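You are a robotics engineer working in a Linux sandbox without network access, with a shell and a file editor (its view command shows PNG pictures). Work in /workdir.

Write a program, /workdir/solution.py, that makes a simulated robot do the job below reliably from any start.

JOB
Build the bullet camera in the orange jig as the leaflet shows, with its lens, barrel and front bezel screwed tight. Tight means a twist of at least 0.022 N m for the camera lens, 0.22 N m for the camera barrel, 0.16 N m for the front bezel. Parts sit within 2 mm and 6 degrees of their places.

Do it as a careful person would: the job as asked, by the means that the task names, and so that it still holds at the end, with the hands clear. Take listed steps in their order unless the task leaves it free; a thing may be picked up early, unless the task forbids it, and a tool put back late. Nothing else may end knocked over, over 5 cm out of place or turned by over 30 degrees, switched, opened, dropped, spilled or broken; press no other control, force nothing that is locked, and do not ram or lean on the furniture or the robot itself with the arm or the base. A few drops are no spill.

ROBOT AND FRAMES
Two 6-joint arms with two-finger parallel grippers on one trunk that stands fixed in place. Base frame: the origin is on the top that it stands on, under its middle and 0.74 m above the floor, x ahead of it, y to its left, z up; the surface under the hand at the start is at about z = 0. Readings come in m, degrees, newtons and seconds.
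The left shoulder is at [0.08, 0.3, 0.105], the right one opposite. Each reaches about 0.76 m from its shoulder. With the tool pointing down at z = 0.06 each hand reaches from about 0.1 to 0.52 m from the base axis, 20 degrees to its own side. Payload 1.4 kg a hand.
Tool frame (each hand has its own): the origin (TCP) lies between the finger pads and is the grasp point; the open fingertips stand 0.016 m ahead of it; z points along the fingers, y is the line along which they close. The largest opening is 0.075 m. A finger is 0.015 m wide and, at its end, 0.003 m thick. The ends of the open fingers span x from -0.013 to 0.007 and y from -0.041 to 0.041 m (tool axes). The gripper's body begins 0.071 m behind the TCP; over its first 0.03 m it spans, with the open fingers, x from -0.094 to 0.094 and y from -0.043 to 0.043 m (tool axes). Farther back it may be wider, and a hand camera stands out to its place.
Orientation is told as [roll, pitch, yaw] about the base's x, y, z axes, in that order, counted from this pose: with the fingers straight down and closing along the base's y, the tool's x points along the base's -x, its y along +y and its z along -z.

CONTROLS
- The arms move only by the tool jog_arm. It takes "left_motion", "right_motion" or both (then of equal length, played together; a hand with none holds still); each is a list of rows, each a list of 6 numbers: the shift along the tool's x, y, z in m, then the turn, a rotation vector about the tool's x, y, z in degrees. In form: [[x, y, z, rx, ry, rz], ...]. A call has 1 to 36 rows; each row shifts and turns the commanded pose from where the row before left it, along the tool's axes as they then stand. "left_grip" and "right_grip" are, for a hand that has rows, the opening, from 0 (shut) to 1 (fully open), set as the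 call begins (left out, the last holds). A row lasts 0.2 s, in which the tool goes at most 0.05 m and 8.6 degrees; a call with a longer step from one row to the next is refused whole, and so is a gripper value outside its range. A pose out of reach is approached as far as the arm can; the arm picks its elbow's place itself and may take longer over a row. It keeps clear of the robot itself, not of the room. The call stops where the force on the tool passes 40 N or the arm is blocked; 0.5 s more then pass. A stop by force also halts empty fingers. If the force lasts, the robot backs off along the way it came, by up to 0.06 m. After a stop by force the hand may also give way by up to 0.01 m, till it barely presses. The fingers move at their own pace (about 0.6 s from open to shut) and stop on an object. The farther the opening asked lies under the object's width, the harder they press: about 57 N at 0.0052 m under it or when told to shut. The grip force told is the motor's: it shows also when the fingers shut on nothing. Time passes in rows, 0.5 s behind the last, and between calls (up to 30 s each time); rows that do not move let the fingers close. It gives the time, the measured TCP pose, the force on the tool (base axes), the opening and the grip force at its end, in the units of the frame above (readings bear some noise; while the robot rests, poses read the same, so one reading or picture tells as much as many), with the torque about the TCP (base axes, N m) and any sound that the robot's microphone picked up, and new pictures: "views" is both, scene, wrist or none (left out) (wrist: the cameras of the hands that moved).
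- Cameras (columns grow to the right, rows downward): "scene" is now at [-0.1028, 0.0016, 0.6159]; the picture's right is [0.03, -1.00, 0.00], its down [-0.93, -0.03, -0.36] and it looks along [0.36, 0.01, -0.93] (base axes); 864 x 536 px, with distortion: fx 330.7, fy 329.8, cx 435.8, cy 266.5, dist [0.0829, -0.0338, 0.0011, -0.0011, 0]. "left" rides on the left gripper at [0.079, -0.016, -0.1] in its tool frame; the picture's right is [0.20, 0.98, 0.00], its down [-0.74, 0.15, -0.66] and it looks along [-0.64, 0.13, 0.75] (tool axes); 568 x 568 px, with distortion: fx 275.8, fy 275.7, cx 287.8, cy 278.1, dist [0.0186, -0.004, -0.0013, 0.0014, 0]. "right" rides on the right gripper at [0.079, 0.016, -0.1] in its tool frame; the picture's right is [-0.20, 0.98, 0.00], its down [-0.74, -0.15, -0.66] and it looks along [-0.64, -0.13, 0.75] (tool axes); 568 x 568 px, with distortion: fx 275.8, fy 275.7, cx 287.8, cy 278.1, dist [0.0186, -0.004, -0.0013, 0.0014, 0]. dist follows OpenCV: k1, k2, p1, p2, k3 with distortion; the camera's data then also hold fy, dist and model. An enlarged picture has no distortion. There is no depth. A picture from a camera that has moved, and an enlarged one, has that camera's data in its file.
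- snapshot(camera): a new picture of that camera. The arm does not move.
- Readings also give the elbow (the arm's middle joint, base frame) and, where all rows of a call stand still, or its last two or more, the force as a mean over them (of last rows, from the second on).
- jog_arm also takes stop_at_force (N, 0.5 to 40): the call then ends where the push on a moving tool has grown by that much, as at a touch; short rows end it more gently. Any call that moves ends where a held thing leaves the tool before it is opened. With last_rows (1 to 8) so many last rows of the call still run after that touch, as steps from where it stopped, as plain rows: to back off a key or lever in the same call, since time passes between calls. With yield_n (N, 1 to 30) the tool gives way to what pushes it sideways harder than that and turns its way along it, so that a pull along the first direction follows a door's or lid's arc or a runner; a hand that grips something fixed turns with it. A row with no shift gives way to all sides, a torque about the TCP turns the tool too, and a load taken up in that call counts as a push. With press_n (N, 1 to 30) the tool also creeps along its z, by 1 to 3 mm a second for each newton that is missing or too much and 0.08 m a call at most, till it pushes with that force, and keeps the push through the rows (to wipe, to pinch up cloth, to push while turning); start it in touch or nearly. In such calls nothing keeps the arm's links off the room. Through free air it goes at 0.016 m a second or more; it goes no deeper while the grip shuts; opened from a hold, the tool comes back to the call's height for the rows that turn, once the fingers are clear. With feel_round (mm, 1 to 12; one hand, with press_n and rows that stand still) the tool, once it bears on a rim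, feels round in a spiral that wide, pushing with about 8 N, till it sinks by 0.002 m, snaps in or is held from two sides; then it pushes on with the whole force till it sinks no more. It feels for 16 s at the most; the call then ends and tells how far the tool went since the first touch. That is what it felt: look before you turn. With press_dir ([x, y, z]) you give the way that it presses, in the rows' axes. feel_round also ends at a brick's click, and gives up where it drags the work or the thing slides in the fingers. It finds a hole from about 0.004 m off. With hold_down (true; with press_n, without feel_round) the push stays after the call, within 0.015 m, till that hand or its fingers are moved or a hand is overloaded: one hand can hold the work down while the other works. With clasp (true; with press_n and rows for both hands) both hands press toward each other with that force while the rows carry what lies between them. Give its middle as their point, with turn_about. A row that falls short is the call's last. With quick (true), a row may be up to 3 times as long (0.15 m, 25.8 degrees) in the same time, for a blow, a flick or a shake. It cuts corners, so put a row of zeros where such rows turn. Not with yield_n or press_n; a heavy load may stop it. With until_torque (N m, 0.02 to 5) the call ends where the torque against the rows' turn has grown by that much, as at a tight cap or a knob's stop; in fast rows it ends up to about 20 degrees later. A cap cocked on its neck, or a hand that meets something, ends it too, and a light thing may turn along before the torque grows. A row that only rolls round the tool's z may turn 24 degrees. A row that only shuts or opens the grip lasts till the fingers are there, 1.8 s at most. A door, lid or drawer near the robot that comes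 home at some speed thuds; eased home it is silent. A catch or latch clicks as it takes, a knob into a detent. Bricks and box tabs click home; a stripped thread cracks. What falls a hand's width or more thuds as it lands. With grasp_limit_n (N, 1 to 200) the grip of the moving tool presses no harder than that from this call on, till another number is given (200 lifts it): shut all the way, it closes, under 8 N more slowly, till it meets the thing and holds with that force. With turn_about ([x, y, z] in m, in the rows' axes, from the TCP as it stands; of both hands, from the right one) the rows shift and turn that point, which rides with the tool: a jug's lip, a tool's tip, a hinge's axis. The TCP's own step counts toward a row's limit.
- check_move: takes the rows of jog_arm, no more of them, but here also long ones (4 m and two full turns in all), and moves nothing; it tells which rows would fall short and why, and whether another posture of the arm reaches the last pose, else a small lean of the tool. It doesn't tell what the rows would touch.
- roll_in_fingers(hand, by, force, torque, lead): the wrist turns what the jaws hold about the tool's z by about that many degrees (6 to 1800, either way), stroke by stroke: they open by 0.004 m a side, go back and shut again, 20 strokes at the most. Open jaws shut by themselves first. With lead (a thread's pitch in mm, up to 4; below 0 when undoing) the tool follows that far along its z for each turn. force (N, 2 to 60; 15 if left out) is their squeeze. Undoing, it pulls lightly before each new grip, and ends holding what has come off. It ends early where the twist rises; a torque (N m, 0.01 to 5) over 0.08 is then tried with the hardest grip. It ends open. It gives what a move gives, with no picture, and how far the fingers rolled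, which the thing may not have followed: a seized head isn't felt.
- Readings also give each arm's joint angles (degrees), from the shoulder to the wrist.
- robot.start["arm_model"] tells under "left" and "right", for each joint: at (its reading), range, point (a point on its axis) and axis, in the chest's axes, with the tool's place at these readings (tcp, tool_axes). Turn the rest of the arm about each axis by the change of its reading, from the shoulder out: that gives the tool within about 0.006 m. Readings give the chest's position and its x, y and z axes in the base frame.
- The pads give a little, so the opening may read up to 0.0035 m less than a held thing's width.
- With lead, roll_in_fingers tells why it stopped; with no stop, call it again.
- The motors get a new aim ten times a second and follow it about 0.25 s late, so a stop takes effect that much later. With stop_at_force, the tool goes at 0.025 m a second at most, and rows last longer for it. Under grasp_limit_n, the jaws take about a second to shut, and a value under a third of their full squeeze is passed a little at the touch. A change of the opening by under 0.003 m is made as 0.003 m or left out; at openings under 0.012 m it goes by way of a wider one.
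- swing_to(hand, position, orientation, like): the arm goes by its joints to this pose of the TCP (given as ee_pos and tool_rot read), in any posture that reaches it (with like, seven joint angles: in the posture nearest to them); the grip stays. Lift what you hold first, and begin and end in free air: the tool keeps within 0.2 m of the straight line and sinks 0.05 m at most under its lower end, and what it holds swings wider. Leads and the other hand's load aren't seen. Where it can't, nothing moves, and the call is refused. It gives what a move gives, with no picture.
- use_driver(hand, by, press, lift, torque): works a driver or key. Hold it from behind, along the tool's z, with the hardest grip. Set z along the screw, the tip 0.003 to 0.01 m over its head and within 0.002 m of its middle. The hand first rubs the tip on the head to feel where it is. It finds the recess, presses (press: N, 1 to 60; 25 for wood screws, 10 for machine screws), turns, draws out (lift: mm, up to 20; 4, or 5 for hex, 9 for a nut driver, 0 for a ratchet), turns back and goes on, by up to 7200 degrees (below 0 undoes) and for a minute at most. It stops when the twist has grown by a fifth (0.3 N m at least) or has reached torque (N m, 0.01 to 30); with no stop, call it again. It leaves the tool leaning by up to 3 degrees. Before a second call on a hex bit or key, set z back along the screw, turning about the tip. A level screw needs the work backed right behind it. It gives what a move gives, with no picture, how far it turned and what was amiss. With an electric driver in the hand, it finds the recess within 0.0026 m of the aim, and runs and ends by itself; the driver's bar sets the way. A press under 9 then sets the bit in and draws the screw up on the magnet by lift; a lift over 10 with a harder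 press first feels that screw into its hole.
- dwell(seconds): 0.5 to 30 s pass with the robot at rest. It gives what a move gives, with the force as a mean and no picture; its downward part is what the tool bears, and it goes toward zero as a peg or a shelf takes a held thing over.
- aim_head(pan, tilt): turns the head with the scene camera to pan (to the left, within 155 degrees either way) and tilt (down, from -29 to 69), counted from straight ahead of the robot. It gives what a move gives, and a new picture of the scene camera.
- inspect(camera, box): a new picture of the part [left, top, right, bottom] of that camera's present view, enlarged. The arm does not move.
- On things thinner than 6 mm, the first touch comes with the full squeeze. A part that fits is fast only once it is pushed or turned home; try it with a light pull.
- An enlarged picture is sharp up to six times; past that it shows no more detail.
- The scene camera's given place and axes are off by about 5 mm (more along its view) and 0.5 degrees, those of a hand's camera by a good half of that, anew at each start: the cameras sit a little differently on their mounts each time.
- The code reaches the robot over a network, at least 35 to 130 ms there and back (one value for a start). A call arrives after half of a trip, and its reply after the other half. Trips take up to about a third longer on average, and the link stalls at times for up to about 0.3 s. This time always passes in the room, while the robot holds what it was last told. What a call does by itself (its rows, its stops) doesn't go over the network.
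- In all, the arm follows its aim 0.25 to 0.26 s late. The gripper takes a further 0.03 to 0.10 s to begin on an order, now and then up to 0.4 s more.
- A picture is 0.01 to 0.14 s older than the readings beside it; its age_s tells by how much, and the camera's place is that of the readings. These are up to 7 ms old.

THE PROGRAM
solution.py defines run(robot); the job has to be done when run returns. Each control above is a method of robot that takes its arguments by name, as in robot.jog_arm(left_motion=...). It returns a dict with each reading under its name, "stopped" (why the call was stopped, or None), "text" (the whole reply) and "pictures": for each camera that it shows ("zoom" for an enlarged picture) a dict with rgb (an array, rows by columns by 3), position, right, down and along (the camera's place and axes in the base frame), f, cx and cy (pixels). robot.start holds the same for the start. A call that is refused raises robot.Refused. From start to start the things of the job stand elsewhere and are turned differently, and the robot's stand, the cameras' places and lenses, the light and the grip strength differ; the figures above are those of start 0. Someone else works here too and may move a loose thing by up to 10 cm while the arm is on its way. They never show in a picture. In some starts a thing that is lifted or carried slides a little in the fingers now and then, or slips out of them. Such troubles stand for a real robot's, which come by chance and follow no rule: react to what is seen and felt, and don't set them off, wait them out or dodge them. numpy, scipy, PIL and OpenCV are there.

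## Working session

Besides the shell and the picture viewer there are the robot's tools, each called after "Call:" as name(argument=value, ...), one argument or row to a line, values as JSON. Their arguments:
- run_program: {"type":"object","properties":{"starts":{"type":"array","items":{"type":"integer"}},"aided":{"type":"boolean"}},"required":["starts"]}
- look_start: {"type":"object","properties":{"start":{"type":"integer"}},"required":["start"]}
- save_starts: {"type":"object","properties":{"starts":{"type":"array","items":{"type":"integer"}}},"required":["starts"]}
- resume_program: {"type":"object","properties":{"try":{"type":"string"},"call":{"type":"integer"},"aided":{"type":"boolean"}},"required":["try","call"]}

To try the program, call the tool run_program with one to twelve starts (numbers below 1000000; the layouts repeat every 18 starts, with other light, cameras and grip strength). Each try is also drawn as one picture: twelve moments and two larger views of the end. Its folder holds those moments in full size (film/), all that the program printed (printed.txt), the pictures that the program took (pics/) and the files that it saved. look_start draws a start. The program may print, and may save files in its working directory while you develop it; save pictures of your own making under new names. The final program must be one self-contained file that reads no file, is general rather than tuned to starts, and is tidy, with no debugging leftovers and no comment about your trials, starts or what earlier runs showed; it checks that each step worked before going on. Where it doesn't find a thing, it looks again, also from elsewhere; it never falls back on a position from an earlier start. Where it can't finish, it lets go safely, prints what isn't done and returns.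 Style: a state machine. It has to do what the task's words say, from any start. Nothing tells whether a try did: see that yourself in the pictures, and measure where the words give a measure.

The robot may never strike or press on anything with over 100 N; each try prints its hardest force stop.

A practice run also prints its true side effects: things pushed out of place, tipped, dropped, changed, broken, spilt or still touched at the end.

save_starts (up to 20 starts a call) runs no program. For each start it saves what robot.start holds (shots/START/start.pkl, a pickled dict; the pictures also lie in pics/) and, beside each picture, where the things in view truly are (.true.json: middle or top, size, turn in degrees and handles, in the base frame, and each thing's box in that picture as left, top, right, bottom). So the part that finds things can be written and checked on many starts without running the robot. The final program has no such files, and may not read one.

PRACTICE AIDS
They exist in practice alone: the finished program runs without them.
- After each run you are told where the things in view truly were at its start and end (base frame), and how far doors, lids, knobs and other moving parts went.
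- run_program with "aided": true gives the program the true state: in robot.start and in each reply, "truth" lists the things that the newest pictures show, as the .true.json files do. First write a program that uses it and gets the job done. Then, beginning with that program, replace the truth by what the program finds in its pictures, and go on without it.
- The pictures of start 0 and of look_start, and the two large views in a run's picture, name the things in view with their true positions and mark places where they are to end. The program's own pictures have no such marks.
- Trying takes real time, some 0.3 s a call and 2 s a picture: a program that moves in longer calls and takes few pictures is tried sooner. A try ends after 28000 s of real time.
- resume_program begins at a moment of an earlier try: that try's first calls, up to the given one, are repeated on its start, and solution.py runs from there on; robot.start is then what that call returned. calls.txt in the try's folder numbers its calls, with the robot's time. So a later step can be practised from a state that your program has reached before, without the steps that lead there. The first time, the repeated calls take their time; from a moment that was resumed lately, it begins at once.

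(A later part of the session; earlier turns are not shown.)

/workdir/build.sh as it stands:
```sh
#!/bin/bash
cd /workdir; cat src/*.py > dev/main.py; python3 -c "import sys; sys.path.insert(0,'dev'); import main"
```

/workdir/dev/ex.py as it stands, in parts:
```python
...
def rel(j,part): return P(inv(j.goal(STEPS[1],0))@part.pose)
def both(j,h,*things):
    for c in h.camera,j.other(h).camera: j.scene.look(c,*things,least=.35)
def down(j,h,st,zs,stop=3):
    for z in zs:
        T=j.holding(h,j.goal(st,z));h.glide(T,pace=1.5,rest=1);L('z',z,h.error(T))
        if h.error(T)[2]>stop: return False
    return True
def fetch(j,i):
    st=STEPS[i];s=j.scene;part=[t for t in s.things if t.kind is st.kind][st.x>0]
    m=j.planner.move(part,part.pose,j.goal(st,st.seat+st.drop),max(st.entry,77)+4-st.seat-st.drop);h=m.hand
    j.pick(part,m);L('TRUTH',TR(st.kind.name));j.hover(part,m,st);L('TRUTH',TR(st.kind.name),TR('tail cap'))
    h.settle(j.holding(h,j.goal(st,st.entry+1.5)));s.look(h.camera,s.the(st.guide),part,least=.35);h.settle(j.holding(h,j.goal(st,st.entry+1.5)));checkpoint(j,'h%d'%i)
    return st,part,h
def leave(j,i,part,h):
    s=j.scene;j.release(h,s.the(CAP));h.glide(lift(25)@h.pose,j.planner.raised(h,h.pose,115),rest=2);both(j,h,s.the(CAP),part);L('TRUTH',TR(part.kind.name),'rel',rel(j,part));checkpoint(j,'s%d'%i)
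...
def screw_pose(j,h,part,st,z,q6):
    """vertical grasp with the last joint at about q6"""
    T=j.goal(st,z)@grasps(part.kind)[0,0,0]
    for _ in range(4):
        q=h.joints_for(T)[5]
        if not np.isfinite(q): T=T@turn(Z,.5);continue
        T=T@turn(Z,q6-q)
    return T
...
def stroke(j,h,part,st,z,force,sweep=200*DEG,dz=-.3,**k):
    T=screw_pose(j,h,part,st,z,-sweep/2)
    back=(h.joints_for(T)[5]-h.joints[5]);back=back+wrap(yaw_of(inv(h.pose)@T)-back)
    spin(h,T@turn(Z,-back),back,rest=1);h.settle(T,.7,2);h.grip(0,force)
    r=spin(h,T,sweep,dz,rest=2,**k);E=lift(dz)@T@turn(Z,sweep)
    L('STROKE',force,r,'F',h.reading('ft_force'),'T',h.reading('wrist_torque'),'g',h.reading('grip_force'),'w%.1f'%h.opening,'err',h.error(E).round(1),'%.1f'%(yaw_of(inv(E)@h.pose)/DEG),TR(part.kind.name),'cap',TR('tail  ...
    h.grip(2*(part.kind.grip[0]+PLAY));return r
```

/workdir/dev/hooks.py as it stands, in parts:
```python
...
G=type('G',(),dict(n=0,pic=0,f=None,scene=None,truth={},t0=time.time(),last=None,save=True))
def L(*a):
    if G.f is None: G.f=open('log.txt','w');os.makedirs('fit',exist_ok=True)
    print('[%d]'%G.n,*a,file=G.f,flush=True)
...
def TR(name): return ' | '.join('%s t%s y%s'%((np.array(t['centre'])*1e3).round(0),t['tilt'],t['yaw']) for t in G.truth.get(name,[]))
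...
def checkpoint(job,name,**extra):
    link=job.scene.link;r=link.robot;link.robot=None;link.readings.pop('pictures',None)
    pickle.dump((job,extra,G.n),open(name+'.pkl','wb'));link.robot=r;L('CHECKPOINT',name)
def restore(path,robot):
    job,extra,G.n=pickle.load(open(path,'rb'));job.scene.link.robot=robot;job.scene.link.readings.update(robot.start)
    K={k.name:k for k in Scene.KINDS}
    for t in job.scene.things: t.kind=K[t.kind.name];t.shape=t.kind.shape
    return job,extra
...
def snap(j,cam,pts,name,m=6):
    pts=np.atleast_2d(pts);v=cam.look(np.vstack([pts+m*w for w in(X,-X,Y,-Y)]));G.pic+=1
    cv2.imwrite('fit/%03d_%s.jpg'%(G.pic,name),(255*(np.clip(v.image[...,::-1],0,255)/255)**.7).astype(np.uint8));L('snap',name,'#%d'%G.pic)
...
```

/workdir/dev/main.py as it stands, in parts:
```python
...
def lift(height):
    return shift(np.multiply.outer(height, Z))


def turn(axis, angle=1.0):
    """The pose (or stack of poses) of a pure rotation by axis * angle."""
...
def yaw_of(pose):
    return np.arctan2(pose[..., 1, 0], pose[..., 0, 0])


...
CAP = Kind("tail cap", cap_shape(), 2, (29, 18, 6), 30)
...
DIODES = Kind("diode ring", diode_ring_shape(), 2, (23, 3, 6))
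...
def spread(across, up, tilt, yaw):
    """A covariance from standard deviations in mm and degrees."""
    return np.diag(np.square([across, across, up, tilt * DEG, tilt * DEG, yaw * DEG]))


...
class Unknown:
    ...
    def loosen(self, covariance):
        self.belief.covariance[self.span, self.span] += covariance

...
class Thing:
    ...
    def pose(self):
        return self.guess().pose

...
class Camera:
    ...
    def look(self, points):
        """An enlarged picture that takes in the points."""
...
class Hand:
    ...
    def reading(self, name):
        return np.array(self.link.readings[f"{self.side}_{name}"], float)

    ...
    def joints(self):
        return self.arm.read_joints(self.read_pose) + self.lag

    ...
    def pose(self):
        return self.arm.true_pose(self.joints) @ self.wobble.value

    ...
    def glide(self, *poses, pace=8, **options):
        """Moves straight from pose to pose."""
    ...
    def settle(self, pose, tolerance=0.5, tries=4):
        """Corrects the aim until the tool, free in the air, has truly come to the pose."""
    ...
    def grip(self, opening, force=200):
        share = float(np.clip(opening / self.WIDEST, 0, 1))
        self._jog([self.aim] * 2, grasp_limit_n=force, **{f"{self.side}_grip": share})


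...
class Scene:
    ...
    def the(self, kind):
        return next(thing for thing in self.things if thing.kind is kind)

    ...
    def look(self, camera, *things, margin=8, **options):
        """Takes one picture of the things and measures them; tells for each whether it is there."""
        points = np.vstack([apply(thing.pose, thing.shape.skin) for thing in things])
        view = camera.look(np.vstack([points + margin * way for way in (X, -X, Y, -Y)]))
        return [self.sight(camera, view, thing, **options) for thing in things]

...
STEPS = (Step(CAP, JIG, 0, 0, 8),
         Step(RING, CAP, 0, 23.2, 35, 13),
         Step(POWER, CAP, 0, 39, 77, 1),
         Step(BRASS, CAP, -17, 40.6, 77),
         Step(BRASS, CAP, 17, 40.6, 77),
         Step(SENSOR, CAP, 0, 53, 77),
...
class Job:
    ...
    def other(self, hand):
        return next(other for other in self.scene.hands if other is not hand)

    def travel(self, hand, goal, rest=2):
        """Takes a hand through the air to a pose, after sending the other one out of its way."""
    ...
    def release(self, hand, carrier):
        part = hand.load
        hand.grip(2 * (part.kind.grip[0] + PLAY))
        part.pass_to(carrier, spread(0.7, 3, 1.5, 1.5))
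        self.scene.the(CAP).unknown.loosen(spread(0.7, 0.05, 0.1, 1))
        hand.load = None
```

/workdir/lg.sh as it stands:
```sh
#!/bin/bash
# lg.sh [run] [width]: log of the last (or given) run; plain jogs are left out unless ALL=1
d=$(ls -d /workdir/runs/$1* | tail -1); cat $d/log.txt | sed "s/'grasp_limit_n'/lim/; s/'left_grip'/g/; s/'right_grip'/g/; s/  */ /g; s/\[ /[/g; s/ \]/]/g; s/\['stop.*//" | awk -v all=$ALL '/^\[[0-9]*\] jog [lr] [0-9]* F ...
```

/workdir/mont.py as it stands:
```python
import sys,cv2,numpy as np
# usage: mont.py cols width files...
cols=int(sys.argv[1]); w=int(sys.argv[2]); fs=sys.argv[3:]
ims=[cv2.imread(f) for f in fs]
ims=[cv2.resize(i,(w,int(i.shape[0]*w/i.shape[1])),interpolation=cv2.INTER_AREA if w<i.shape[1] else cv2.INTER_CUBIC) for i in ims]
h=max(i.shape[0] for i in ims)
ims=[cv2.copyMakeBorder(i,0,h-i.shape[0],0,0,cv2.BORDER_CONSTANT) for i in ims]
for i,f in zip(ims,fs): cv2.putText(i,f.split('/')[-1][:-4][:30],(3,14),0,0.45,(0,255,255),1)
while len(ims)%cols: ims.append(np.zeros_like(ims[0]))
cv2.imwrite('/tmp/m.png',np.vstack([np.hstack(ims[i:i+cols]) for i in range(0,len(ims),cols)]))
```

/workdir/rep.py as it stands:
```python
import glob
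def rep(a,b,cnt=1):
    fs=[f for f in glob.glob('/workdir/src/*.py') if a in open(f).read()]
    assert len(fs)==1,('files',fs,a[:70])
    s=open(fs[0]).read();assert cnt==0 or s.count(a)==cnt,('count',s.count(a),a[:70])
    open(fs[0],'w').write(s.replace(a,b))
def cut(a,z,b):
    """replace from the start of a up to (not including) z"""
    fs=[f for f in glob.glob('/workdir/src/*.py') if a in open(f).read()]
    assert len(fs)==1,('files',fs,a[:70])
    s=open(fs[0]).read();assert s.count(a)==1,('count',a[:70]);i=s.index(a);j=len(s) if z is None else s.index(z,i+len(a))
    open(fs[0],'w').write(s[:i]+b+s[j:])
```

View /tmp/m.png

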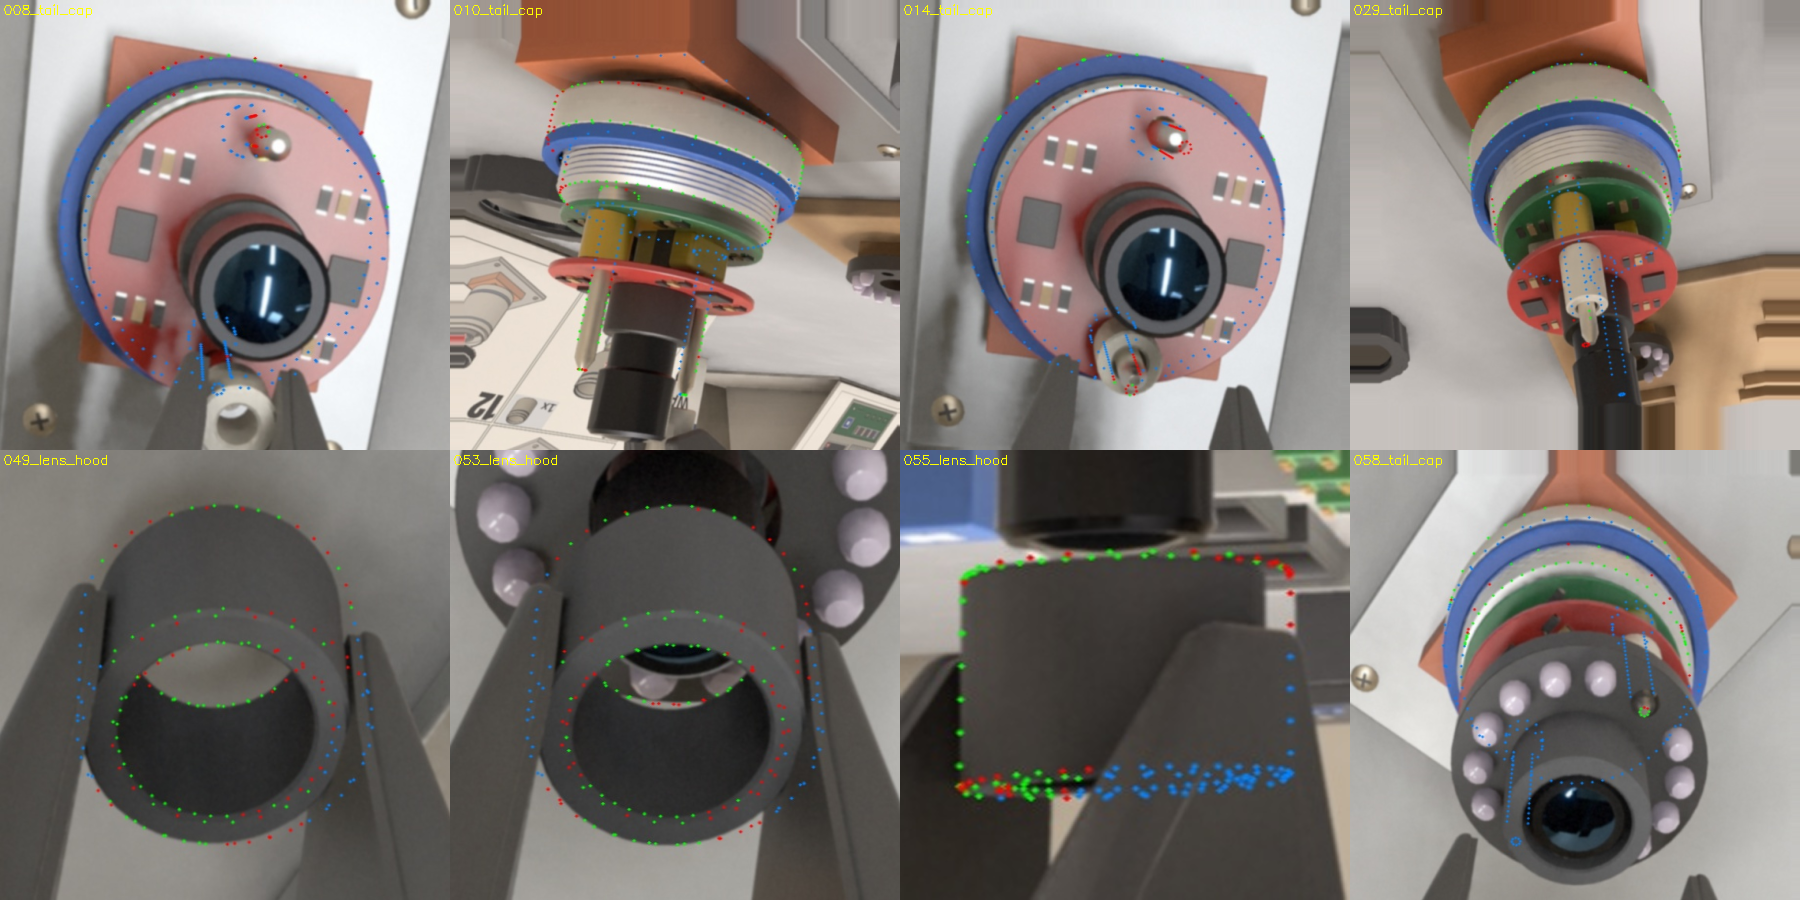

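```bash
cd /workdir && python3 -c "
from rep import *
rep('(29, 48, 9)','(29, 30, 9)')" && ./build.sh; cat > solution.py <<'EOF'
import sys; sys.path.insert(0,'/workdir/dev')
from ex import *
@guarded
def run(robot):
    j,_=restore('/workdir/runs/031_start10/s10.pkl',robot);s=j.scene;cap=s.the(CAP)
    STEPS[11].guide=DIODES
    st,part,h=fetch(j,11)
    for z in 85,80,76,72,66,56,50,42,37,34,32,30,28,26:
        ok=down(j,h,st,[z]);L('TRUTH',TR('camera barrel'))
        if not ok: break
    snap(j,j.other(h).camera,part.pose[:3,3],'barrel',45)
    checkpoint(j,'d11')
EOF
```

```text
(no output)
```

Call:
resume_program(
  try="031_start10",
  call=482,
  aided=true,
)

```text
start 10: the program ran to its end; ended at 926 s after 38 calls; force stops 0; side effects: cam barrel is still touched; picture: runs/032_start10/film.png
truly, at the start (base frame, m): tail cap middle [0.389, -0.106, 0.039], turned -26.0 degrees; sealing ring middle [0.296, 0.307, 0.018], turned -96.0 degrees; power board middle [0.204, 0.228, 0.021], turned -96.0 degrees; sensor board middle [0.375, 0.039, 0.007], turned -68.0 degrees; diode ring middle [0.287, 0.219, 0.019], turned -96.0 degrees; lens hood middle [0.207, 0.08, 0.009], turned 81.0 degrees; brass spacer middle [0.111, -0.101, 0.006], turned 99.0 degrees; nylon spacer middle [0.214, 0.018, 0.007], turned -37.0 degrees; brass spacer middle [0.14, 0.084, 0.006], turned -100.0 degrees; nylon spacer middle [0.457, -0.108, 0.007], turned 22.0 degrees; camera lens middle [0.241, -0.179, 0.024], turned 87.0 degrees; camera barrel middle [0.407, -0.207, 0.033], turned 78.0 degrees; front bezel middle [0.413, 0.163, 0.007], turned -17.0 degrees; ribbed parts board middle [0.25, 0.268, 0.008], turned -96.0 degrees; leaflet middle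 [0.581, 0.139, 0.133], turned -88.0 degrees; peg board middle [0.268, -0.13, 0.008], turned -93.0 degrees
truly, at the end (base frame, m): tail cap middle [0.279, 0.08, 0.049], turned 90.0 degrees; sealing ring middle [0.279, 0.08, 0.035], turned -139.0 degrees; power board middle [0.279, 0.08, 0.054], turned -90.0 degrees; sensor board middle [0.279, 0.081, 0.069], turned -90.0 degrees; diode ring middle [0.279, 0.081, 0.081], turned -90.0 degrees; lens hood middle [0.28, 0.081, 0.092], turned 98.0 degrees; nylon spacer middle [0.279, 0.097, 0.071], turned 167.0 degrees; brass spacer middle [0.279, 0.098, 0.056], turned -102.0 degrees; nylon spacer middle [0.278, 0.063, 0.071], turned 154.0 degrees; camera lens middle [0.279, 0.081, 0.085], turned 132.0 degrees; camera barrel middle [0.279, 0.081, 0.074], turned 135.0 degrees; front bezel middle [0.413, 0.163, 0.007], turned -17.0 degrees; orange fuse middle [0.246, 0.492, 0.017], turned -90.0 degrees; ribbed parts board middle [0.25, 0.268, 0.008], turned -96.0 degrees; peg board middle [0.268, -0.13, 0.008], turned -93.0 degrees; fuse stand middle [0.278, 0.555, 0.008], turned -90.0 degrees
```

```bash
cd /workdir && ./lg.sh 032 130 | grep -v "settled"
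```

```text
[482] plan camera barrel 2.6 0.4s ('right', 'lean 14', '[17. 15. 106. 41. 3. 0.]', '[63. 33. 70. 59. -0. -11.]')
[485] see r camera barrel True s0.83 v0.95 m0.4 [-0.4 0.2 -1.3] [409.4 -210.1 0.6] t0.2 y0.0 #1
[486] jog r 2 {lim: 200, g: 0.88} F [0.2, 0.0, -1.2] [-0.02, 0.0, 0.0] w66.3 0.1 t 881.4 
[489] see r camera barrel True s0.83 v1.00 m1.1 [-0.2 0.5 0.1] [409.7 -210.3 0.8] t0.0 y0.0 #2
[493] jog r 2 {lim: 20, g: 0.0} F [0.8, 0.2, -0.7] [0.06, -0.03, -0.02] w57.5 16.2 t 890.4 
[495] see r camera barrel True s0.84 v0.93 m0.4 [-0.1 -0.1 -0.3] [409.4 -210. 20.6] t0.2 y-0.0 #3
[495] TRUTH [407. -207. 52.] t0 y78.0
[497] see r diode ring True s0.86 v0.38 m1.6 [-1.1 -0.3 -0.8] [282.3 77.7 78.3] t0.2 y88.2 #4
[497] see r camera barrel True s0.81 v0.93 m0.4 [-0. -0. -0.] [283.4 77.6 110.9] t0.3 y57.8 #5
[499] see r diode ring True s0.87 v0.26 m3.0 [0.5 0.8 -0.3] [282.3 77.8 78.3] t0.1 y88.2 #6
[499] see r camera barrel True s0.81 v0.93 m0.2 [-0. -0. 0.] [283.6 76.8 104.3] t0.4 y57.9 #7
[500] TRUTH [280. 80. 135.] t1 y136.0 [278. 80. 49.] t0 y88.0
[505] see r diode ring True s0.90 v0.24 m2.9 [1. -0.9 -0.1] [282.2 77.8 78.3] t0.2 y88.3 #8
[505] see r camera barrel True s0.81 v0.93 m0.1 [-0. -0. 0.] [282.6 77.4 103.3] t0.2 y57.7 #9
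[506] CHECKPOINT h11
[507] z 85 [0.69 0.99 0.26] F [2.2, 2.4, 0.4] [-0.06, 0.02, 0.01] w57.5 16.5
[507] TRUTH [279. 81. 127.] t0 y135.0
[508] z 80 [0.99 1.24 -0.6] F [2.7, 4.2, 0.0] [-0.01, 0.06, -0.02] w57.5 16.5
[508] TRUTH [279. 81. 121.] t0 y135.0
[509] z 76 [1.03 1.28 -0.81] F [2.0, 4.6, 1.4] [0.01, 0.0, 0.03] w57.5 15.9
[509] TRUTH [280. 82. 117.] t0 y135.0
[510] z 72 [0.91 1.04 -1.51] F [2.4, 4.9, 0.9] [0.02, -0.04, -0.04] w57.5 16.1
[510] TRUTH [279. 81. 112.] t0 y135.0
[511] z 66 [0.57 0.54 0.36] F [1.9, 3.5, 0.9] [-0.06, 0.0, -0.02] w57.5 16.4
[511] TRUTH [279. 81. 108.] t0 y135.0
[512] z 56 [0.51 0.28 0.66] F [-1.6, -4.2, -3.5] [-0.01, -0.01, -0.02] w57.5 16.5
[512] TRUTH [279. 81. 99.] t0 y135.0
[513] z 50 [0.56 0.41 0.33] F [1.3, 2.1, 0.0] [0.0, -0.02, 0.02] w57.5 16.3
[513] TRUTH [279. 81. 92.] t0 y135.0
[514] z 42 [0.88 0.71 0.35] F [0.8, 2.3, 0.6] [0.01, -0.02, -0.05] w57.5 16.1
[514] TRUTH [279. 81. 84.] t0 y135.0
[515] z 37 [0.41 -0.33 0.78] F [1.4, 3.5, -0.7] [0.0, -0.01, 0.0] w57.5 16.2
[515] TRUTH [279. 80. 79.] t0 y135.0
[516] z 34 [0.51 0.09 1.62] F [0.8, 1.2, 0.4] [-0.01, 0.01, -0.01] w57.5 16.5
[516] TRUTH [279. 81. 78.] t0 y135.0
[517] z 32 [0.59 0.06 1.14] F [-1.2, -0.9, -1.2] [0.03, 0.03, 0.0] w57.5 16.6
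[517] TRUTH [279. 81. 75.] t1 y135.0
[518] z 30 [0.46 -0.17 1.84] F [-0.2, 0.5, 2.3] [-0.01, -0.03, 0.02] w57.5 15.9
[518] TRUTH [279. 81. 74.] t1 y135.0
[519] z 28 [0.11 -0.2 3.36] F [1.0, 1.6, 5.2] [-0.01, 0.0, 0.02] w57.5 16.0
[519] TRUTH [279. 81. 74.] t1 y135.0
[520] snap barrel #10
[520] CHECKPOINT d11
```

```bash
cd /workdir && cat > solution.py <<'EOF'
import sys; sys.path.insert(0,'/workdir/dev')
from ex import *
@guarded
def run(robot):
    j,_=restore('/workdir/runs/032_start10/d11.pkl',robot);s=j.scene;cap=s.the(CAP)
    h=s.hands[1];part=h.load;st=STEPS[11];st.guide=DIODES
    down(j,h,st,[30]);leave(j,11,part,h)
    h=s.hands[0];T=screw_pose(j,h,part,st,31.5,0);h.grip(75);j.travel(h,lift(55)@T);s.look(h.camera,part);st.guide=BARREL;T=screw_pose(j,h,part,st,31.5,0)
    h.glide(T,pace=4,rest=1);checkpoint(j,'r11')
    for k in range(9): stroke(j,h,part,st,31,12,dz=-.8)
    checkpoint(j,'t11');snap(j,j.other(h).camera,part.pose[:3,3],'barrel',45)
    for f in 16,20,30,45: stroke(j,h,part,st,31,f,60*DEG,0)
EOF
```

```text
(no output)
```

Call:
resume_program(
  try="032_start10",
  call=520,
  aided=true,
)

```text
start 10: the program ran to its end; ended at 1159 s after 73 calls; force stops 0; side effects: none; picture: runs/033_start10/film.png
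truly, at the start (base frame, m): tail cap middle [0.389, -0.106, 0.039], turned -26.0 degrees; sealing ring middle [0.296, 0.307, 0.018], turned -96.0 degrees; power board middle [0.204, 0.228, 0.021], turned -96.0 degrees; sensor board middle [0.375, 0.039, 0.007], turned -68.0 degrees; diode ring middle [0.287, 0.219, 0.019], turned -96.0 degrees; lens hood middle [0.207, 0.08, 0.009], turned 81.0 degrees; brass spacer middle [0.111, -0.101, 0.006], turned 99.0 degrees; nylon spacer middle [0.214, 0.018, 0.007], turned -37.0 degrees; brass spacer middle [0.14, 0.084, 0.006], turned -100.0 degrees; nylon spacer middle [0.457, -0.108, 0.007], turned 22.0 degrees; camera lens middle [0.241, -0.179, 0.024], turned 87.0 degrees; camera barrel middle [0.407, -0.207, 0.033], turned 78.0 degrees; front bezel middle [0.413, 0.163, 0.007], turned -17.0 degrees; ribbed parts board middle [0.25, 0.268, 0.008], turned -96.0 degrees; leaflet middle [0.581, 0.139, 0.133], turned -88.0 degrees; peg board middle [0.268, -0.13, 0.008], turned -93.0 degrees
truly, at the end (base frame, m): tail cap middle [0.269, 0.148, 0.035], turned -21.0 degrees; sealing ring middle [0.264, 0.135, 0.035], turned 156.0 degrees; power board middle [0.271, 0.154, 0.035], turned 155.0 degrees; sensor board middle [0.282, 0.178, 0.035], turned 132.0 degrees; diode ring middle [0.288, 0.191, 0.034], turned 125.0 degrees; lens hood middle [0.292, 0.202, 0.03], turned -66.0 degrees; nylon spacer middle [0.289, 0.174, 0.021], turned 158.0 degrees; camera lens middle [0.288, 0.192, 0.032], turned -171.0 degrees; camera barrel middle [0.278, 0.167, 0.036], turned 148.0 degrees; front bezel middle [0.413, 0.163, 0.007], turned -17.0 degrees; ribbed parts board middle [0.25, 0.268, 0.008], turned -96.0 degrees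; peg board middle [0.268, -0.13, 0.008], turned -93.0 degrees; leaflet middle [0.581, 0.139, 0.133], turned -88.0 degrees; orange fuse middle [0.246, 0.492, 0.017], turned -90.0 degrees
```

```bash
cd /workdir && ./lg.sh 033 190 | grep -v "settled\|jog . 2 "; grep  "\['" runs/033*/log.txt | cut -c1-300
```

```text
[521] z 30 [0.27 0.32 1.91] F [-2.8, -4.5, -0.5] [0.01, 0.03, 0.04] w57.5 16.5
[524] see r tail cap True s0.88 v0.23 m2.0 [0.9 0.7 -0.8] [281.4 77.8 10.5] t0.2 y-91.9 #1
[524] see r camera barrel True s0.87 v1.00 m2.3 [0.1 -1.3 -2.3] [281.7 78.4 40.3] t0.1 y57.6 #2
[525] TRUTH [278. 80. 74.] t0 y135.0 rel [-0.8 0.4 29.8] t0.1 y149.5
[525] CHECKPOINT s11
[529] see l camera barrel True s0.83 v1.00 m2.2 [0.7 1.8 -0.5] [282.2 78.2 40.8] t0.1 y57.6 #3
[530] CHECKPOINT r11
[533] STROKE 12 None F [1.6 -2. 0.7] T [0.02 0.01 0.04] g 11.1 w57.5 err [-0.1 -0.3 -0.2] -0.5 [278. 80. 73.] t1 y-65.0 cap [278. 80. 49.] t1 y88.0
[539] STROKE 12 None F [1.6 -1.6 2.3] T [-0.09 0.03 0.03] g 13.1 w56.8 err [-0.4 -0.5 -0.4] -1.0 [278. 80. 72.] t0 y98.0 cap [278. 80. 49.] t0 y88.0
[544] STROKE 12 None F [0.4 -2. 1.6] T [0. 0.06 0.05] g 16.5 w57.0 err [-1.1 -0.4 0.4] -0.6 [278. 80. 72.] t0 y-102.0 cap [278. 80. 49.] t0 y88.0
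[548] STROKE 12 None F [2.1 -1.7 0.2] T [0.01 0.04 0.04] g 15.8 w57.5 err [-0.8 -0.3 -0.4] -0.9 [278. 80. 71.] t0 y59.0 cap [278. 80. 49.] t0 y88.0
[552] STROKE 12 None F [1.6 -2.5 1.5] T [0.02 0.04 0.02] g 16.0 w57.5 err [-0.3 0.2 -0.7] -0.7 [278. 80. 70.] t0 y-139.0 cap [278. 80. 49.] t0 y88.0
[556] jog l 31 F [1.6, -4.8, 5.6] [0.08, 0.06, -0.03] w23.5 1.2 t 1046.1 stopped in row 27 (left hand): the held thing left the tool; the commanded pose is now the measured one 
[556] STROKE 12 stopped in row 27 (left hand): the held thing left the tool; the commanded pose is now the measured one F [1.6 -4.8 5.6] T [0.08 0.06 -0.03] g 1.2 w23.5 err [-3.9 -5.3 0.2] -
[562] STROKE 12 None F [1.3 -1.3 0.1] T [0.04 0.01 0.05] g 0.1 w0.0 err [0.1 2.4 -0.1] -0.3 [278. 167. 36.] t88 y148.0 cap [269. 148. 35.] t88 y-21.0
[566] STROKE 12 None F [1.4 -1.8 0.4] T [0. 0.01 -0.01] g 0.0 w0.0 err [-0.2 1.5 -0.4] -0.2 [278. 167. 36.] t88 y148.0 cap [269. 148. 35.] t88 y-21.0
[571] STROKE 12 None F [-0.7 2.4 -2.3] T [-0.05 -0.03 -0.06] g 43.0 w0.0 err [0.2 1.7 0.2] -0.3 [278. 167. 36.] t88 y148.0 cap [269. 148. 35.] t88 y-21.0
[572] CHECKPOINT t11
[573] snap barrel #4
[576] STROKE 16 None F [1.3 -1.9 0.9] T [0. 0.05 0.] g 0.0 w0.0 err [1.2 0.5 -0.8] -0.5 [278. 167. 36.] t88 y148.0 cap [269. 148. 35.] t88 y-21.0
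[582] STROKE 20 None F [1.9 -1.7 0.4] T [0.02 -0.01 0.] g 43.3 w0.0 err [1. 0.8 0.3] -0.3 [278. 167. 36.] t88 y148.0 cap [269. 148. 35.] t88 y-21.0
[587] STROKE 30 None F [1. 0.5 -0.3] T [-0.02 0. 0.04] g 18.0 w0.0 err [0.8 0.9 -0.9] -0.6 [278. 167. 36.] t88 y148.0 cap [269. 148. 35.] t88 y-21.0
[592] STROKE 45 None F [1.9 -2. -0.1] T [-0.01 0.01 0.03] g 42.8 w0.0 err [1.8 1.2 -0.5] -0.4 [278. 167. 36.] t88 y148.0 cap [269. 148. 35.] t88 y-21.0
[556]  jog l 31  F [1.6, -4.8, 5.6] [0.08, 0.06, -0.03] w23.5 1.2 t 1046.1 stopped in row 27 (left hand): the held thing left the tool; the commanded pose is now the measured one ['stopped in row 27 (left hand): the held thing left the tool; the commanded pose is now the measured one']
```

```bash
cd /workdir && ls runs/033*/film; ls runs/022*/fit | tr '\n' ' '
```

```text
00_870s.png
01_916s.png
02_916s.png
03_969s.png
04_969s.png
05_1021s.png
06_1021s.png
07_1076s.png
08_1076s.png
09_1133s.png
10_1133s.png
11_1159s.png
001_sealing_ring.jpg 002_sealing_ring.jpg 003_sealing_ring.jpg 004_power_board.jpg 005_power_board.jpg 006_power_board.jpg 007_diode_ring.jpg 008_diode_ring.jpg 009_diode_ring.jpg 010_sensor_board.jpg 011_sensor_board.jpg 012_sensor_board.jpg 013_front_bezel.jpg 014_front_bezel.jpg 015_front_bezel.jpg 016_lens_hood.jpg 017_lens_hood.jpg 018_lens_hood.jpg 019_brass_spacer.jpg 020_brass_spacer.jpg 021_brass_spacer.jpg 022_camera_barrel.jpg 023_camera_barrel.jpg 024_camera_barrel.jpg 025_tail_cap.jpg 026_tail_cap.jpg 027_tail_cap.jpg 028_camera_lens.jpg 029_camera_lens.jpg 030_camera_lens.jpg 031_brass_spacer.jpg 032_brass_spacer.jpg 033_brass_spacer.jpg 034_nylon_spacer.jpg 035_nylon_spacer.jpg 036_nylon_spacer.jpg 037_nylon_spacer.jpg 038_nylon_spacer.jpg 039_nylon_spacer.jpg 
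```

```bash
cd /workdir && python3 mont.py 3 500 $(ls runs/014*/fit/*jig* | tail -3)
```

```text
(no output)
```

View /tmp/m.png

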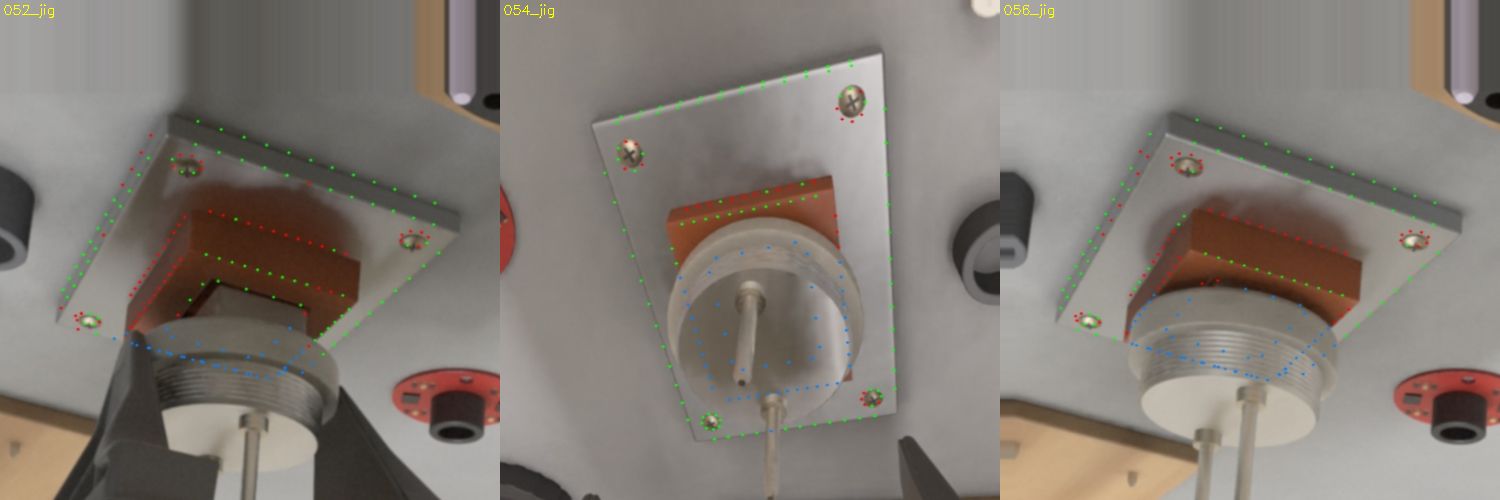

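```bash
cd /workdir && cat > solution.py <<'EOF'
import sys; sys.path.insert(0,'/workdir/dev')
from ex import *
@guarded
def run(robot):
    j,_=restore('/workdir/runs/033_start10/r11.pkl',robot);s=j.scene;cap=s.the(CAP)
    h=s.hands[0];part=s.the(BARREL);st=STEPS[11];st.guide=BARREL
    for k in range(7):
        if k==5: checkpoint(j,'k5')
        if stroke(j,h,part,st,31,5,dz=-1.2,until_torque=.08) and k>4: break
    checkpoint(j,'t11')
    T=screw_pose(j,h,part,st,31,h.joints[5]);h.settle(T);h.grip(0,30)
    for a in np.arange(1,40)*1.:
        E=lift(-1.5)@T@turn(Z,a*DEG);h.glide(E,rest=2)
        L('A',a,h.reading('ft_force'),h.reading('wrist_torque'),'%.1f'%(yaw_of(inv(E)@h.pose)/DEG),TR('camera barrel'),TR('tail cap'))
        if h.reading('wrist_torque')[2]>.7: break
    h.grip(70)
EOF
```

```text
(no output)
```

Call:
resume_program(
  try="033_start10",
  call=530,
  aided=true,
)

```text
start 10: the program ran to its end; ended at 1085 s after 54 calls; force stops 0; side effects: none; picture: runs/034_start10/film.png
truly, at the start (base frame, m): tail cap middle [0.389, -0.106, 0.039], turned -26.0 degrees; sealing ring middle [0.296, 0.307, 0.018], turned -96.0 degrees; power board middle [0.204, 0.228, 0.021], turned -96.0 degrees; sensor board middle [0.375, 0.039, 0.007], turned -68.0 degrees; diode ring middle [0.287, 0.219, 0.019], turned -96.0 degrees; lens hood middle [0.207, 0.08, 0.009], turned 81.0 degrees; brass spacer middle [0.111, -0.101, 0.006], turned 99.0 degrees; nylon spacer middle [0.214, 0.018, 0.007], turned -37.0 degrees; brass spacer middle [0.14, 0.084, 0.006], turned -100.0 degrees; nylon spacer middle [0.457, -0.108, 0.007], turned 22.0 degrees; camera lens middle [0.241, -0.179, 0.024], turned 87.0 degrees; camera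 barrel middle [0.407, -0.207, 0.033], turned 78.0 degrees; front bezel middle [0.413, 0.163, 0.007], turned -17.0 degrees; ribbed parts board middle [0.25, 0.268, 0.008], turned -96.0 degrees; leaflet middle [0.581, 0.139, 0.133], turned -88.0 degrees; peg board middle [0.268, -0.13, 0.008], turned -93.0 degrees
truly, at the end (base frame, m): tail cap middle [0.278, 0.08, 0.049], turned 88.0 degrees; sealing ring middle [0.279, 0.08, 0.035], turned -141.0 degrees; diode ring middle [0.278, 0.08, 0.081], turned -92.0 degrees; lens hood middle [0.279, 0.081, 0.092], turned 96.0 degrees; camera lens middle [0.278, 0.08, 0.085], turned 130.0 degrees; camera barrel middle [0.278, 0.08, 0.069], turned 120.0 degrees; front bezel middle [0.413, 0.163, 0.007], turned -17.0 degrees; ribbed parts board middle [0.25, 0.268, 0.008], turned -96.0 degrees; peg board middle [0.268, -0.13, 0.008], turned -93.0 degrees; leaflet middle [0.581, 0.139, 0.133], turned -88.0 degrees; output plug middle [0.31, 0.492, 0.019], turned -90.0 degrees; orange fuse middle [0.246, 0.492, 0.017], turned -90.0 degrees
```

```bash
cd /workdir && ./lg.sh 034 290 | grep -v "settled\|jog . "
```

```text
[534] STROKE 5 None F [-0.1 0.4 1.] T [-0.06 0.03 0.02] g 5.6 w57.5 err [-0.4 -0.7 0.2] -0.8 [278. 80. 73.] t0 y-63.0 cap [278. 80. 49.] t0 y88.0
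[540] STROKE 5 None F [1.8 -2.7 2.2] T [0.02 0. 0.1] g 6.0 w56.8 err [-0.8 -0.3 0.2] -0.9 [278. 80. 72.] t0 y99.0 cap [278. 80. 49.] t0 y88.0
[544] STROKE 5 None F [0.6 -1.2 1.1] T [0. -0.01 0.11] g 8.5 w57.3 err [-0.1 0.2 1.2] -0.7 [278. 80. 72.] t0 y-100.0 cap [278. 80. 49.] t0 y88.0
[548] STROKE 5 None F [2. -2.2 1.4] T [-0.01 0.07 0.06] g 7.2 w57.5 err [-0.6 -0.1 1.1] -0.7 [278. 80. 71.] t0 y61.0 cap [278. 80. 49.] t0 y88.0
[552] STROKE 5 None F [1.7 -2.2 2.1] T [0.02 0. 0.05] g 7.0 w57.8 err [0. 0.7 0.6] -0.7 [278. 80. 70.] t0 y-139.0 cap [278. 80. 49.] t0 y88.0
[553] CHECKPOINT k5
[558] STROKE 5 stopped in row 16 (left hand): the torque grew by the amount asked; the commanded pose is now the measured one F [-1.3 2.4 0.5] T [-0.05 0.03 -0.02] g 6.0 w57.0 err [-0.1 -0.7 0.9] -101.1 [278. 80. 70.] t0 y134.0 cap [278. 80. 49.] t0 y89.0
[559] CHECKPOINT t11
[565] A 1.0 [3.3 -4.6 2.9] [0.04 0.04 0.09] -0.7 [278. 80. 69.] t0 y133.0 [278. 80. 49.] t0 y89.0
[566] A 2.0 [1.3 -0.3 2.2] [0.09 -0.03 0.13] -1.1 [278. 80. 70.] t0 y132.0 [278. 80. 49.] t0 y88.0
[567] A 3.0 [2.4 -1.9 3.6] [0.12 0. 0.18] -1.5 [278. 80. 69.] t0 y132.0 [278. 80. 49.] t0 y88.0
[568] A 4.0 [-0.4 -0.5 2.4] [0.04 -0.06 0.21] -1.8 [278. 80. 69.] t0 y131.0 [278. 80. 49.] t0 y88.0
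[569] A 5.0 [-0.4 -0.4 2.4] [0.01 -0.04 0.26] -1.9 [278. 80. 69.] t0 y130.0 [278. 80. 49.] t0 y88.0
[570] A 6.0 [1.1 -2. 2.5] [0.03 -0.04 0.28] -2.3 [278. 80. 69.] t0 y130.0 [278. 80. 49.] t0 y88.0
[571] A 7.0 [-1.2 2.2 0.7] [0.02 -0.01 0.33] -2.2 [278. 80. 69.] t0 y129.0 [278. 80. 49.] t0 y88.0
[572] A 8.0 [-0.1 0.7 1.8] [0.09 -0.05 0.35] -2.5 [278. 80. 70.] t0 y128.0 [278. 80. 49.] t0 y88.0
[573] A 9.0 [-1.8 1.4 1.2] [-0.01 0. 0.4] -2.9 [278. 80. 69.] t0 y127.0 [278. 80. 49.] t0 y88.0
[574] A 10.0 [3.3 -1.7 3.] [0.01 0.13 0.4] -2.8 [278. 80. 69.] t0 y126.0 [278. 80. 49.] t0 y88.0
[575] A 11.0 [1.6 -2.6 3.4] [0.09 0.05 0.45] -3.2 [278. 80. 69.] t0 y126.0 [278. 80. 49.] t0 y88.0
[576] A 12.0 [-0.1 2.1 0.9] [-0.02 0.07 0.48] -3.1 [278. 80. 69.] t0 y125.0 [278. 80. 49.] t0 y88.0
[577] A 13.0 [-1.3 1.7 0.9] [-0.1 0.01 0.57] -3.2 [278. 80. 69.] t0 y124.0 [278. 80. 49.] t0 y88.0
[578] A 14.0 [-0.3 -0.9 2.8] [0.06 -0.01 0.57] -3.6 [278. 80. 69.] t0 y123.0 [278. 80. 49.] t0 y88.0
[579] A 15.0 [2.1 -2.3 3.9] [0.11 -0.02 0.58] -3.9 [278. 80. 69.] t0 y123.0 [278. 80. 49.] t0 y88.0
[580] A 16.0 [3.1 -1.8 2.7] [0.03 0.09 0.6] -4.1 [278. 80. 69.] t0 y122.0 [278. 80. 49.] t0 y88.0
[581] A 17.0 [3.8 -2.7 1.5] [0.05 0.02 0.66] -4.2 [278. 80. 69.] t0 y121.0 [278. 80. 49.] t0 y88.0
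[582] A 18.0 [3.7 -3.4 4.] [0.1 0.09 0.7] -4.6 [278. 80. 69.] t0 y120.0 [278. 80. 49.] t0 y88.0
[583] A 19.0 [2.4 -0.5 2.4] [-0.04 0.09 0.75] -4.5 [278. 80. 69.] t0 y120.0 [278. 80. 49.] t0 y88.0
```

```bash
cd /workdir && cat > solution.py <<'EOF'
import sys; sys.path.insert(0,'/workdir/dev')
from ex import *
@guarded
def run(robot):
    j,_=restore('/workdir/runs/034_start10/t11.pkl',robot);s=j.scene;cap=s.the(CAP);G.n=584
    h=s.hands[0];part=s.the(BARREL);h.aim=h.read_pose;part.unknown.value[:]=part.unknown.value@lift(-4);part.unknown.loosen(spread(.5,1,1,0))
    h.glide(lift(60)@h.pose,rest=2);s.look(h.camera,part);L(rel(j,part))
    st,part,h=fetch(j,12)
    for z in 91,89,87,85,83:
        ok=down(j,h,st,[z]);L('TRUTH',TR('front bezel'))
        if not ok: break
    snap(j,j.other(h).camera,part.pose[:3,3],'bezel',45)
    z=(inv(cap.pose)@part.pose)[2,3];down(j,h,st,[z-1]);j.release(h,cap);checkpoint(j,'d12')
    for k in range(9):
        if stroke(j,h,part,st,z-.5*k,5,dz=-1.2,until_torque=.08): break
    checkpoint(j,'t12')
    T=screw_pose(j,h,part,st,z-3,h.joints[5]);h.settle(T);h.grip(0,30)
    for a in np.arange(1,20)*2.:
        E=lift(-1.5)@T@turn(Z,a*DEG);h.glide(E,rest=2)
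        L('A',a,h.reading('ft_force'),h.reading('wrist_torque'),'%.1f'%(yaw_of(inv(E)@h.pose)/DEG),TR('front bezel'),TR('tail cap'))
        if h.reading('wrist_torque')[2]>.5: break
    h.grip(70);h.glide(lift(40)@h.pose,rest=2);part.unknown.loosen(spread(.5,3,1,0));both(j,h,s.the(BARREL),part);L(rel(j,part),rel(j,s.the(BARREL)))
    for c in h.camera,j.other(h).camera: snap(j,c,s.the(BARREL).middle,'end',65)
EOF
```

```text
(no output)
```

Call:
resume_program(
  try="034_start10",
  call=584,
  aided=true,
)

```text
start 10: the program ran to its end; ended at 1255 s after 84 calls; force stops 0; side effects: none; picture: runs/035_start10/film.png
truly, at the start (base frame, m): tail cap middle [0.389, -0.106, 0.039], turned -26.0 degrees; sealing ring middle [0.296, 0.307, 0.018], turned -96.0 degrees; power board middle [0.204, 0.228, 0.021], turned -96.0 degrees; sensor board middle [0.375, 0.039, 0.007], turned -68.0 degrees; diode ring middle [0.287, 0.219, 0.019], turned -96.0 degrees; lens hood middle [0.207, 0.08, 0.009], turned 81.0 degrees; brass spacer middle [0.111, -0.101, 0.006], turned 99.0 degrees; nylon spacer middle [0.214, 0.018, 0.007], turned -37.0 degrees; brass spacer middle [0.14, 0.084, 0.006], turned -100.0 degrees; nylon spacer middle [0.457, -0.108, 0.007], turned 22.0 degrees; camera lens middle [0.241, -0.179, 0.024], turned 87.0 degrees; camera barrel middle [0.407, -0.207, 0.033], turned 78.0 degrees; front bezel middle [0.413, 0.163, 0.007], turned -17.0 degrees; ribbed parts board middle [0.25, 0.268, 0.008], turned -96.0 degrees; leaflet middle [0.581, 0.139, 0.133], turned -88.0 degrees; peg board middle [0.268, -0.13, 0.008], turned -93.0 degrees
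truly, at the end (base frame, m): tail cap middle [0.278, 0.08, 0.049], turned 88.0 degrees; sealing ring middle [0.279, 0.08, 0.035], turned -141.0 degrees; diode ring middle [0.278, 0.08, 0.081], turned -92.0 degrees; lens hood middle [0.279, 0.081, 0.092], turned 96.0 degrees; camera lens middle [0.278, 0.08, 0.085], turned 130.0 degrees; camera barrel middle [0.278, 0.08, 0.069], turned 120.0 degrees; front bezel middle [0.278, 0.08, 0.102], turned -64.0 degrees; peg board middle [0.268, -0.13, 0.008], turned -93.0 degrees; ribbed parts board middle [0.25, 0.268, 0.008], turned -96.0 degrees; leaflet middle [0.581, 0.139, 0.133], turned -88.0 degrees; output plug middle [0.31, 0.492, 0.019], turned -90.0 degrees; orange fuse middle [0.246, 0.492, 0.017], turned -90.0 degrees
```

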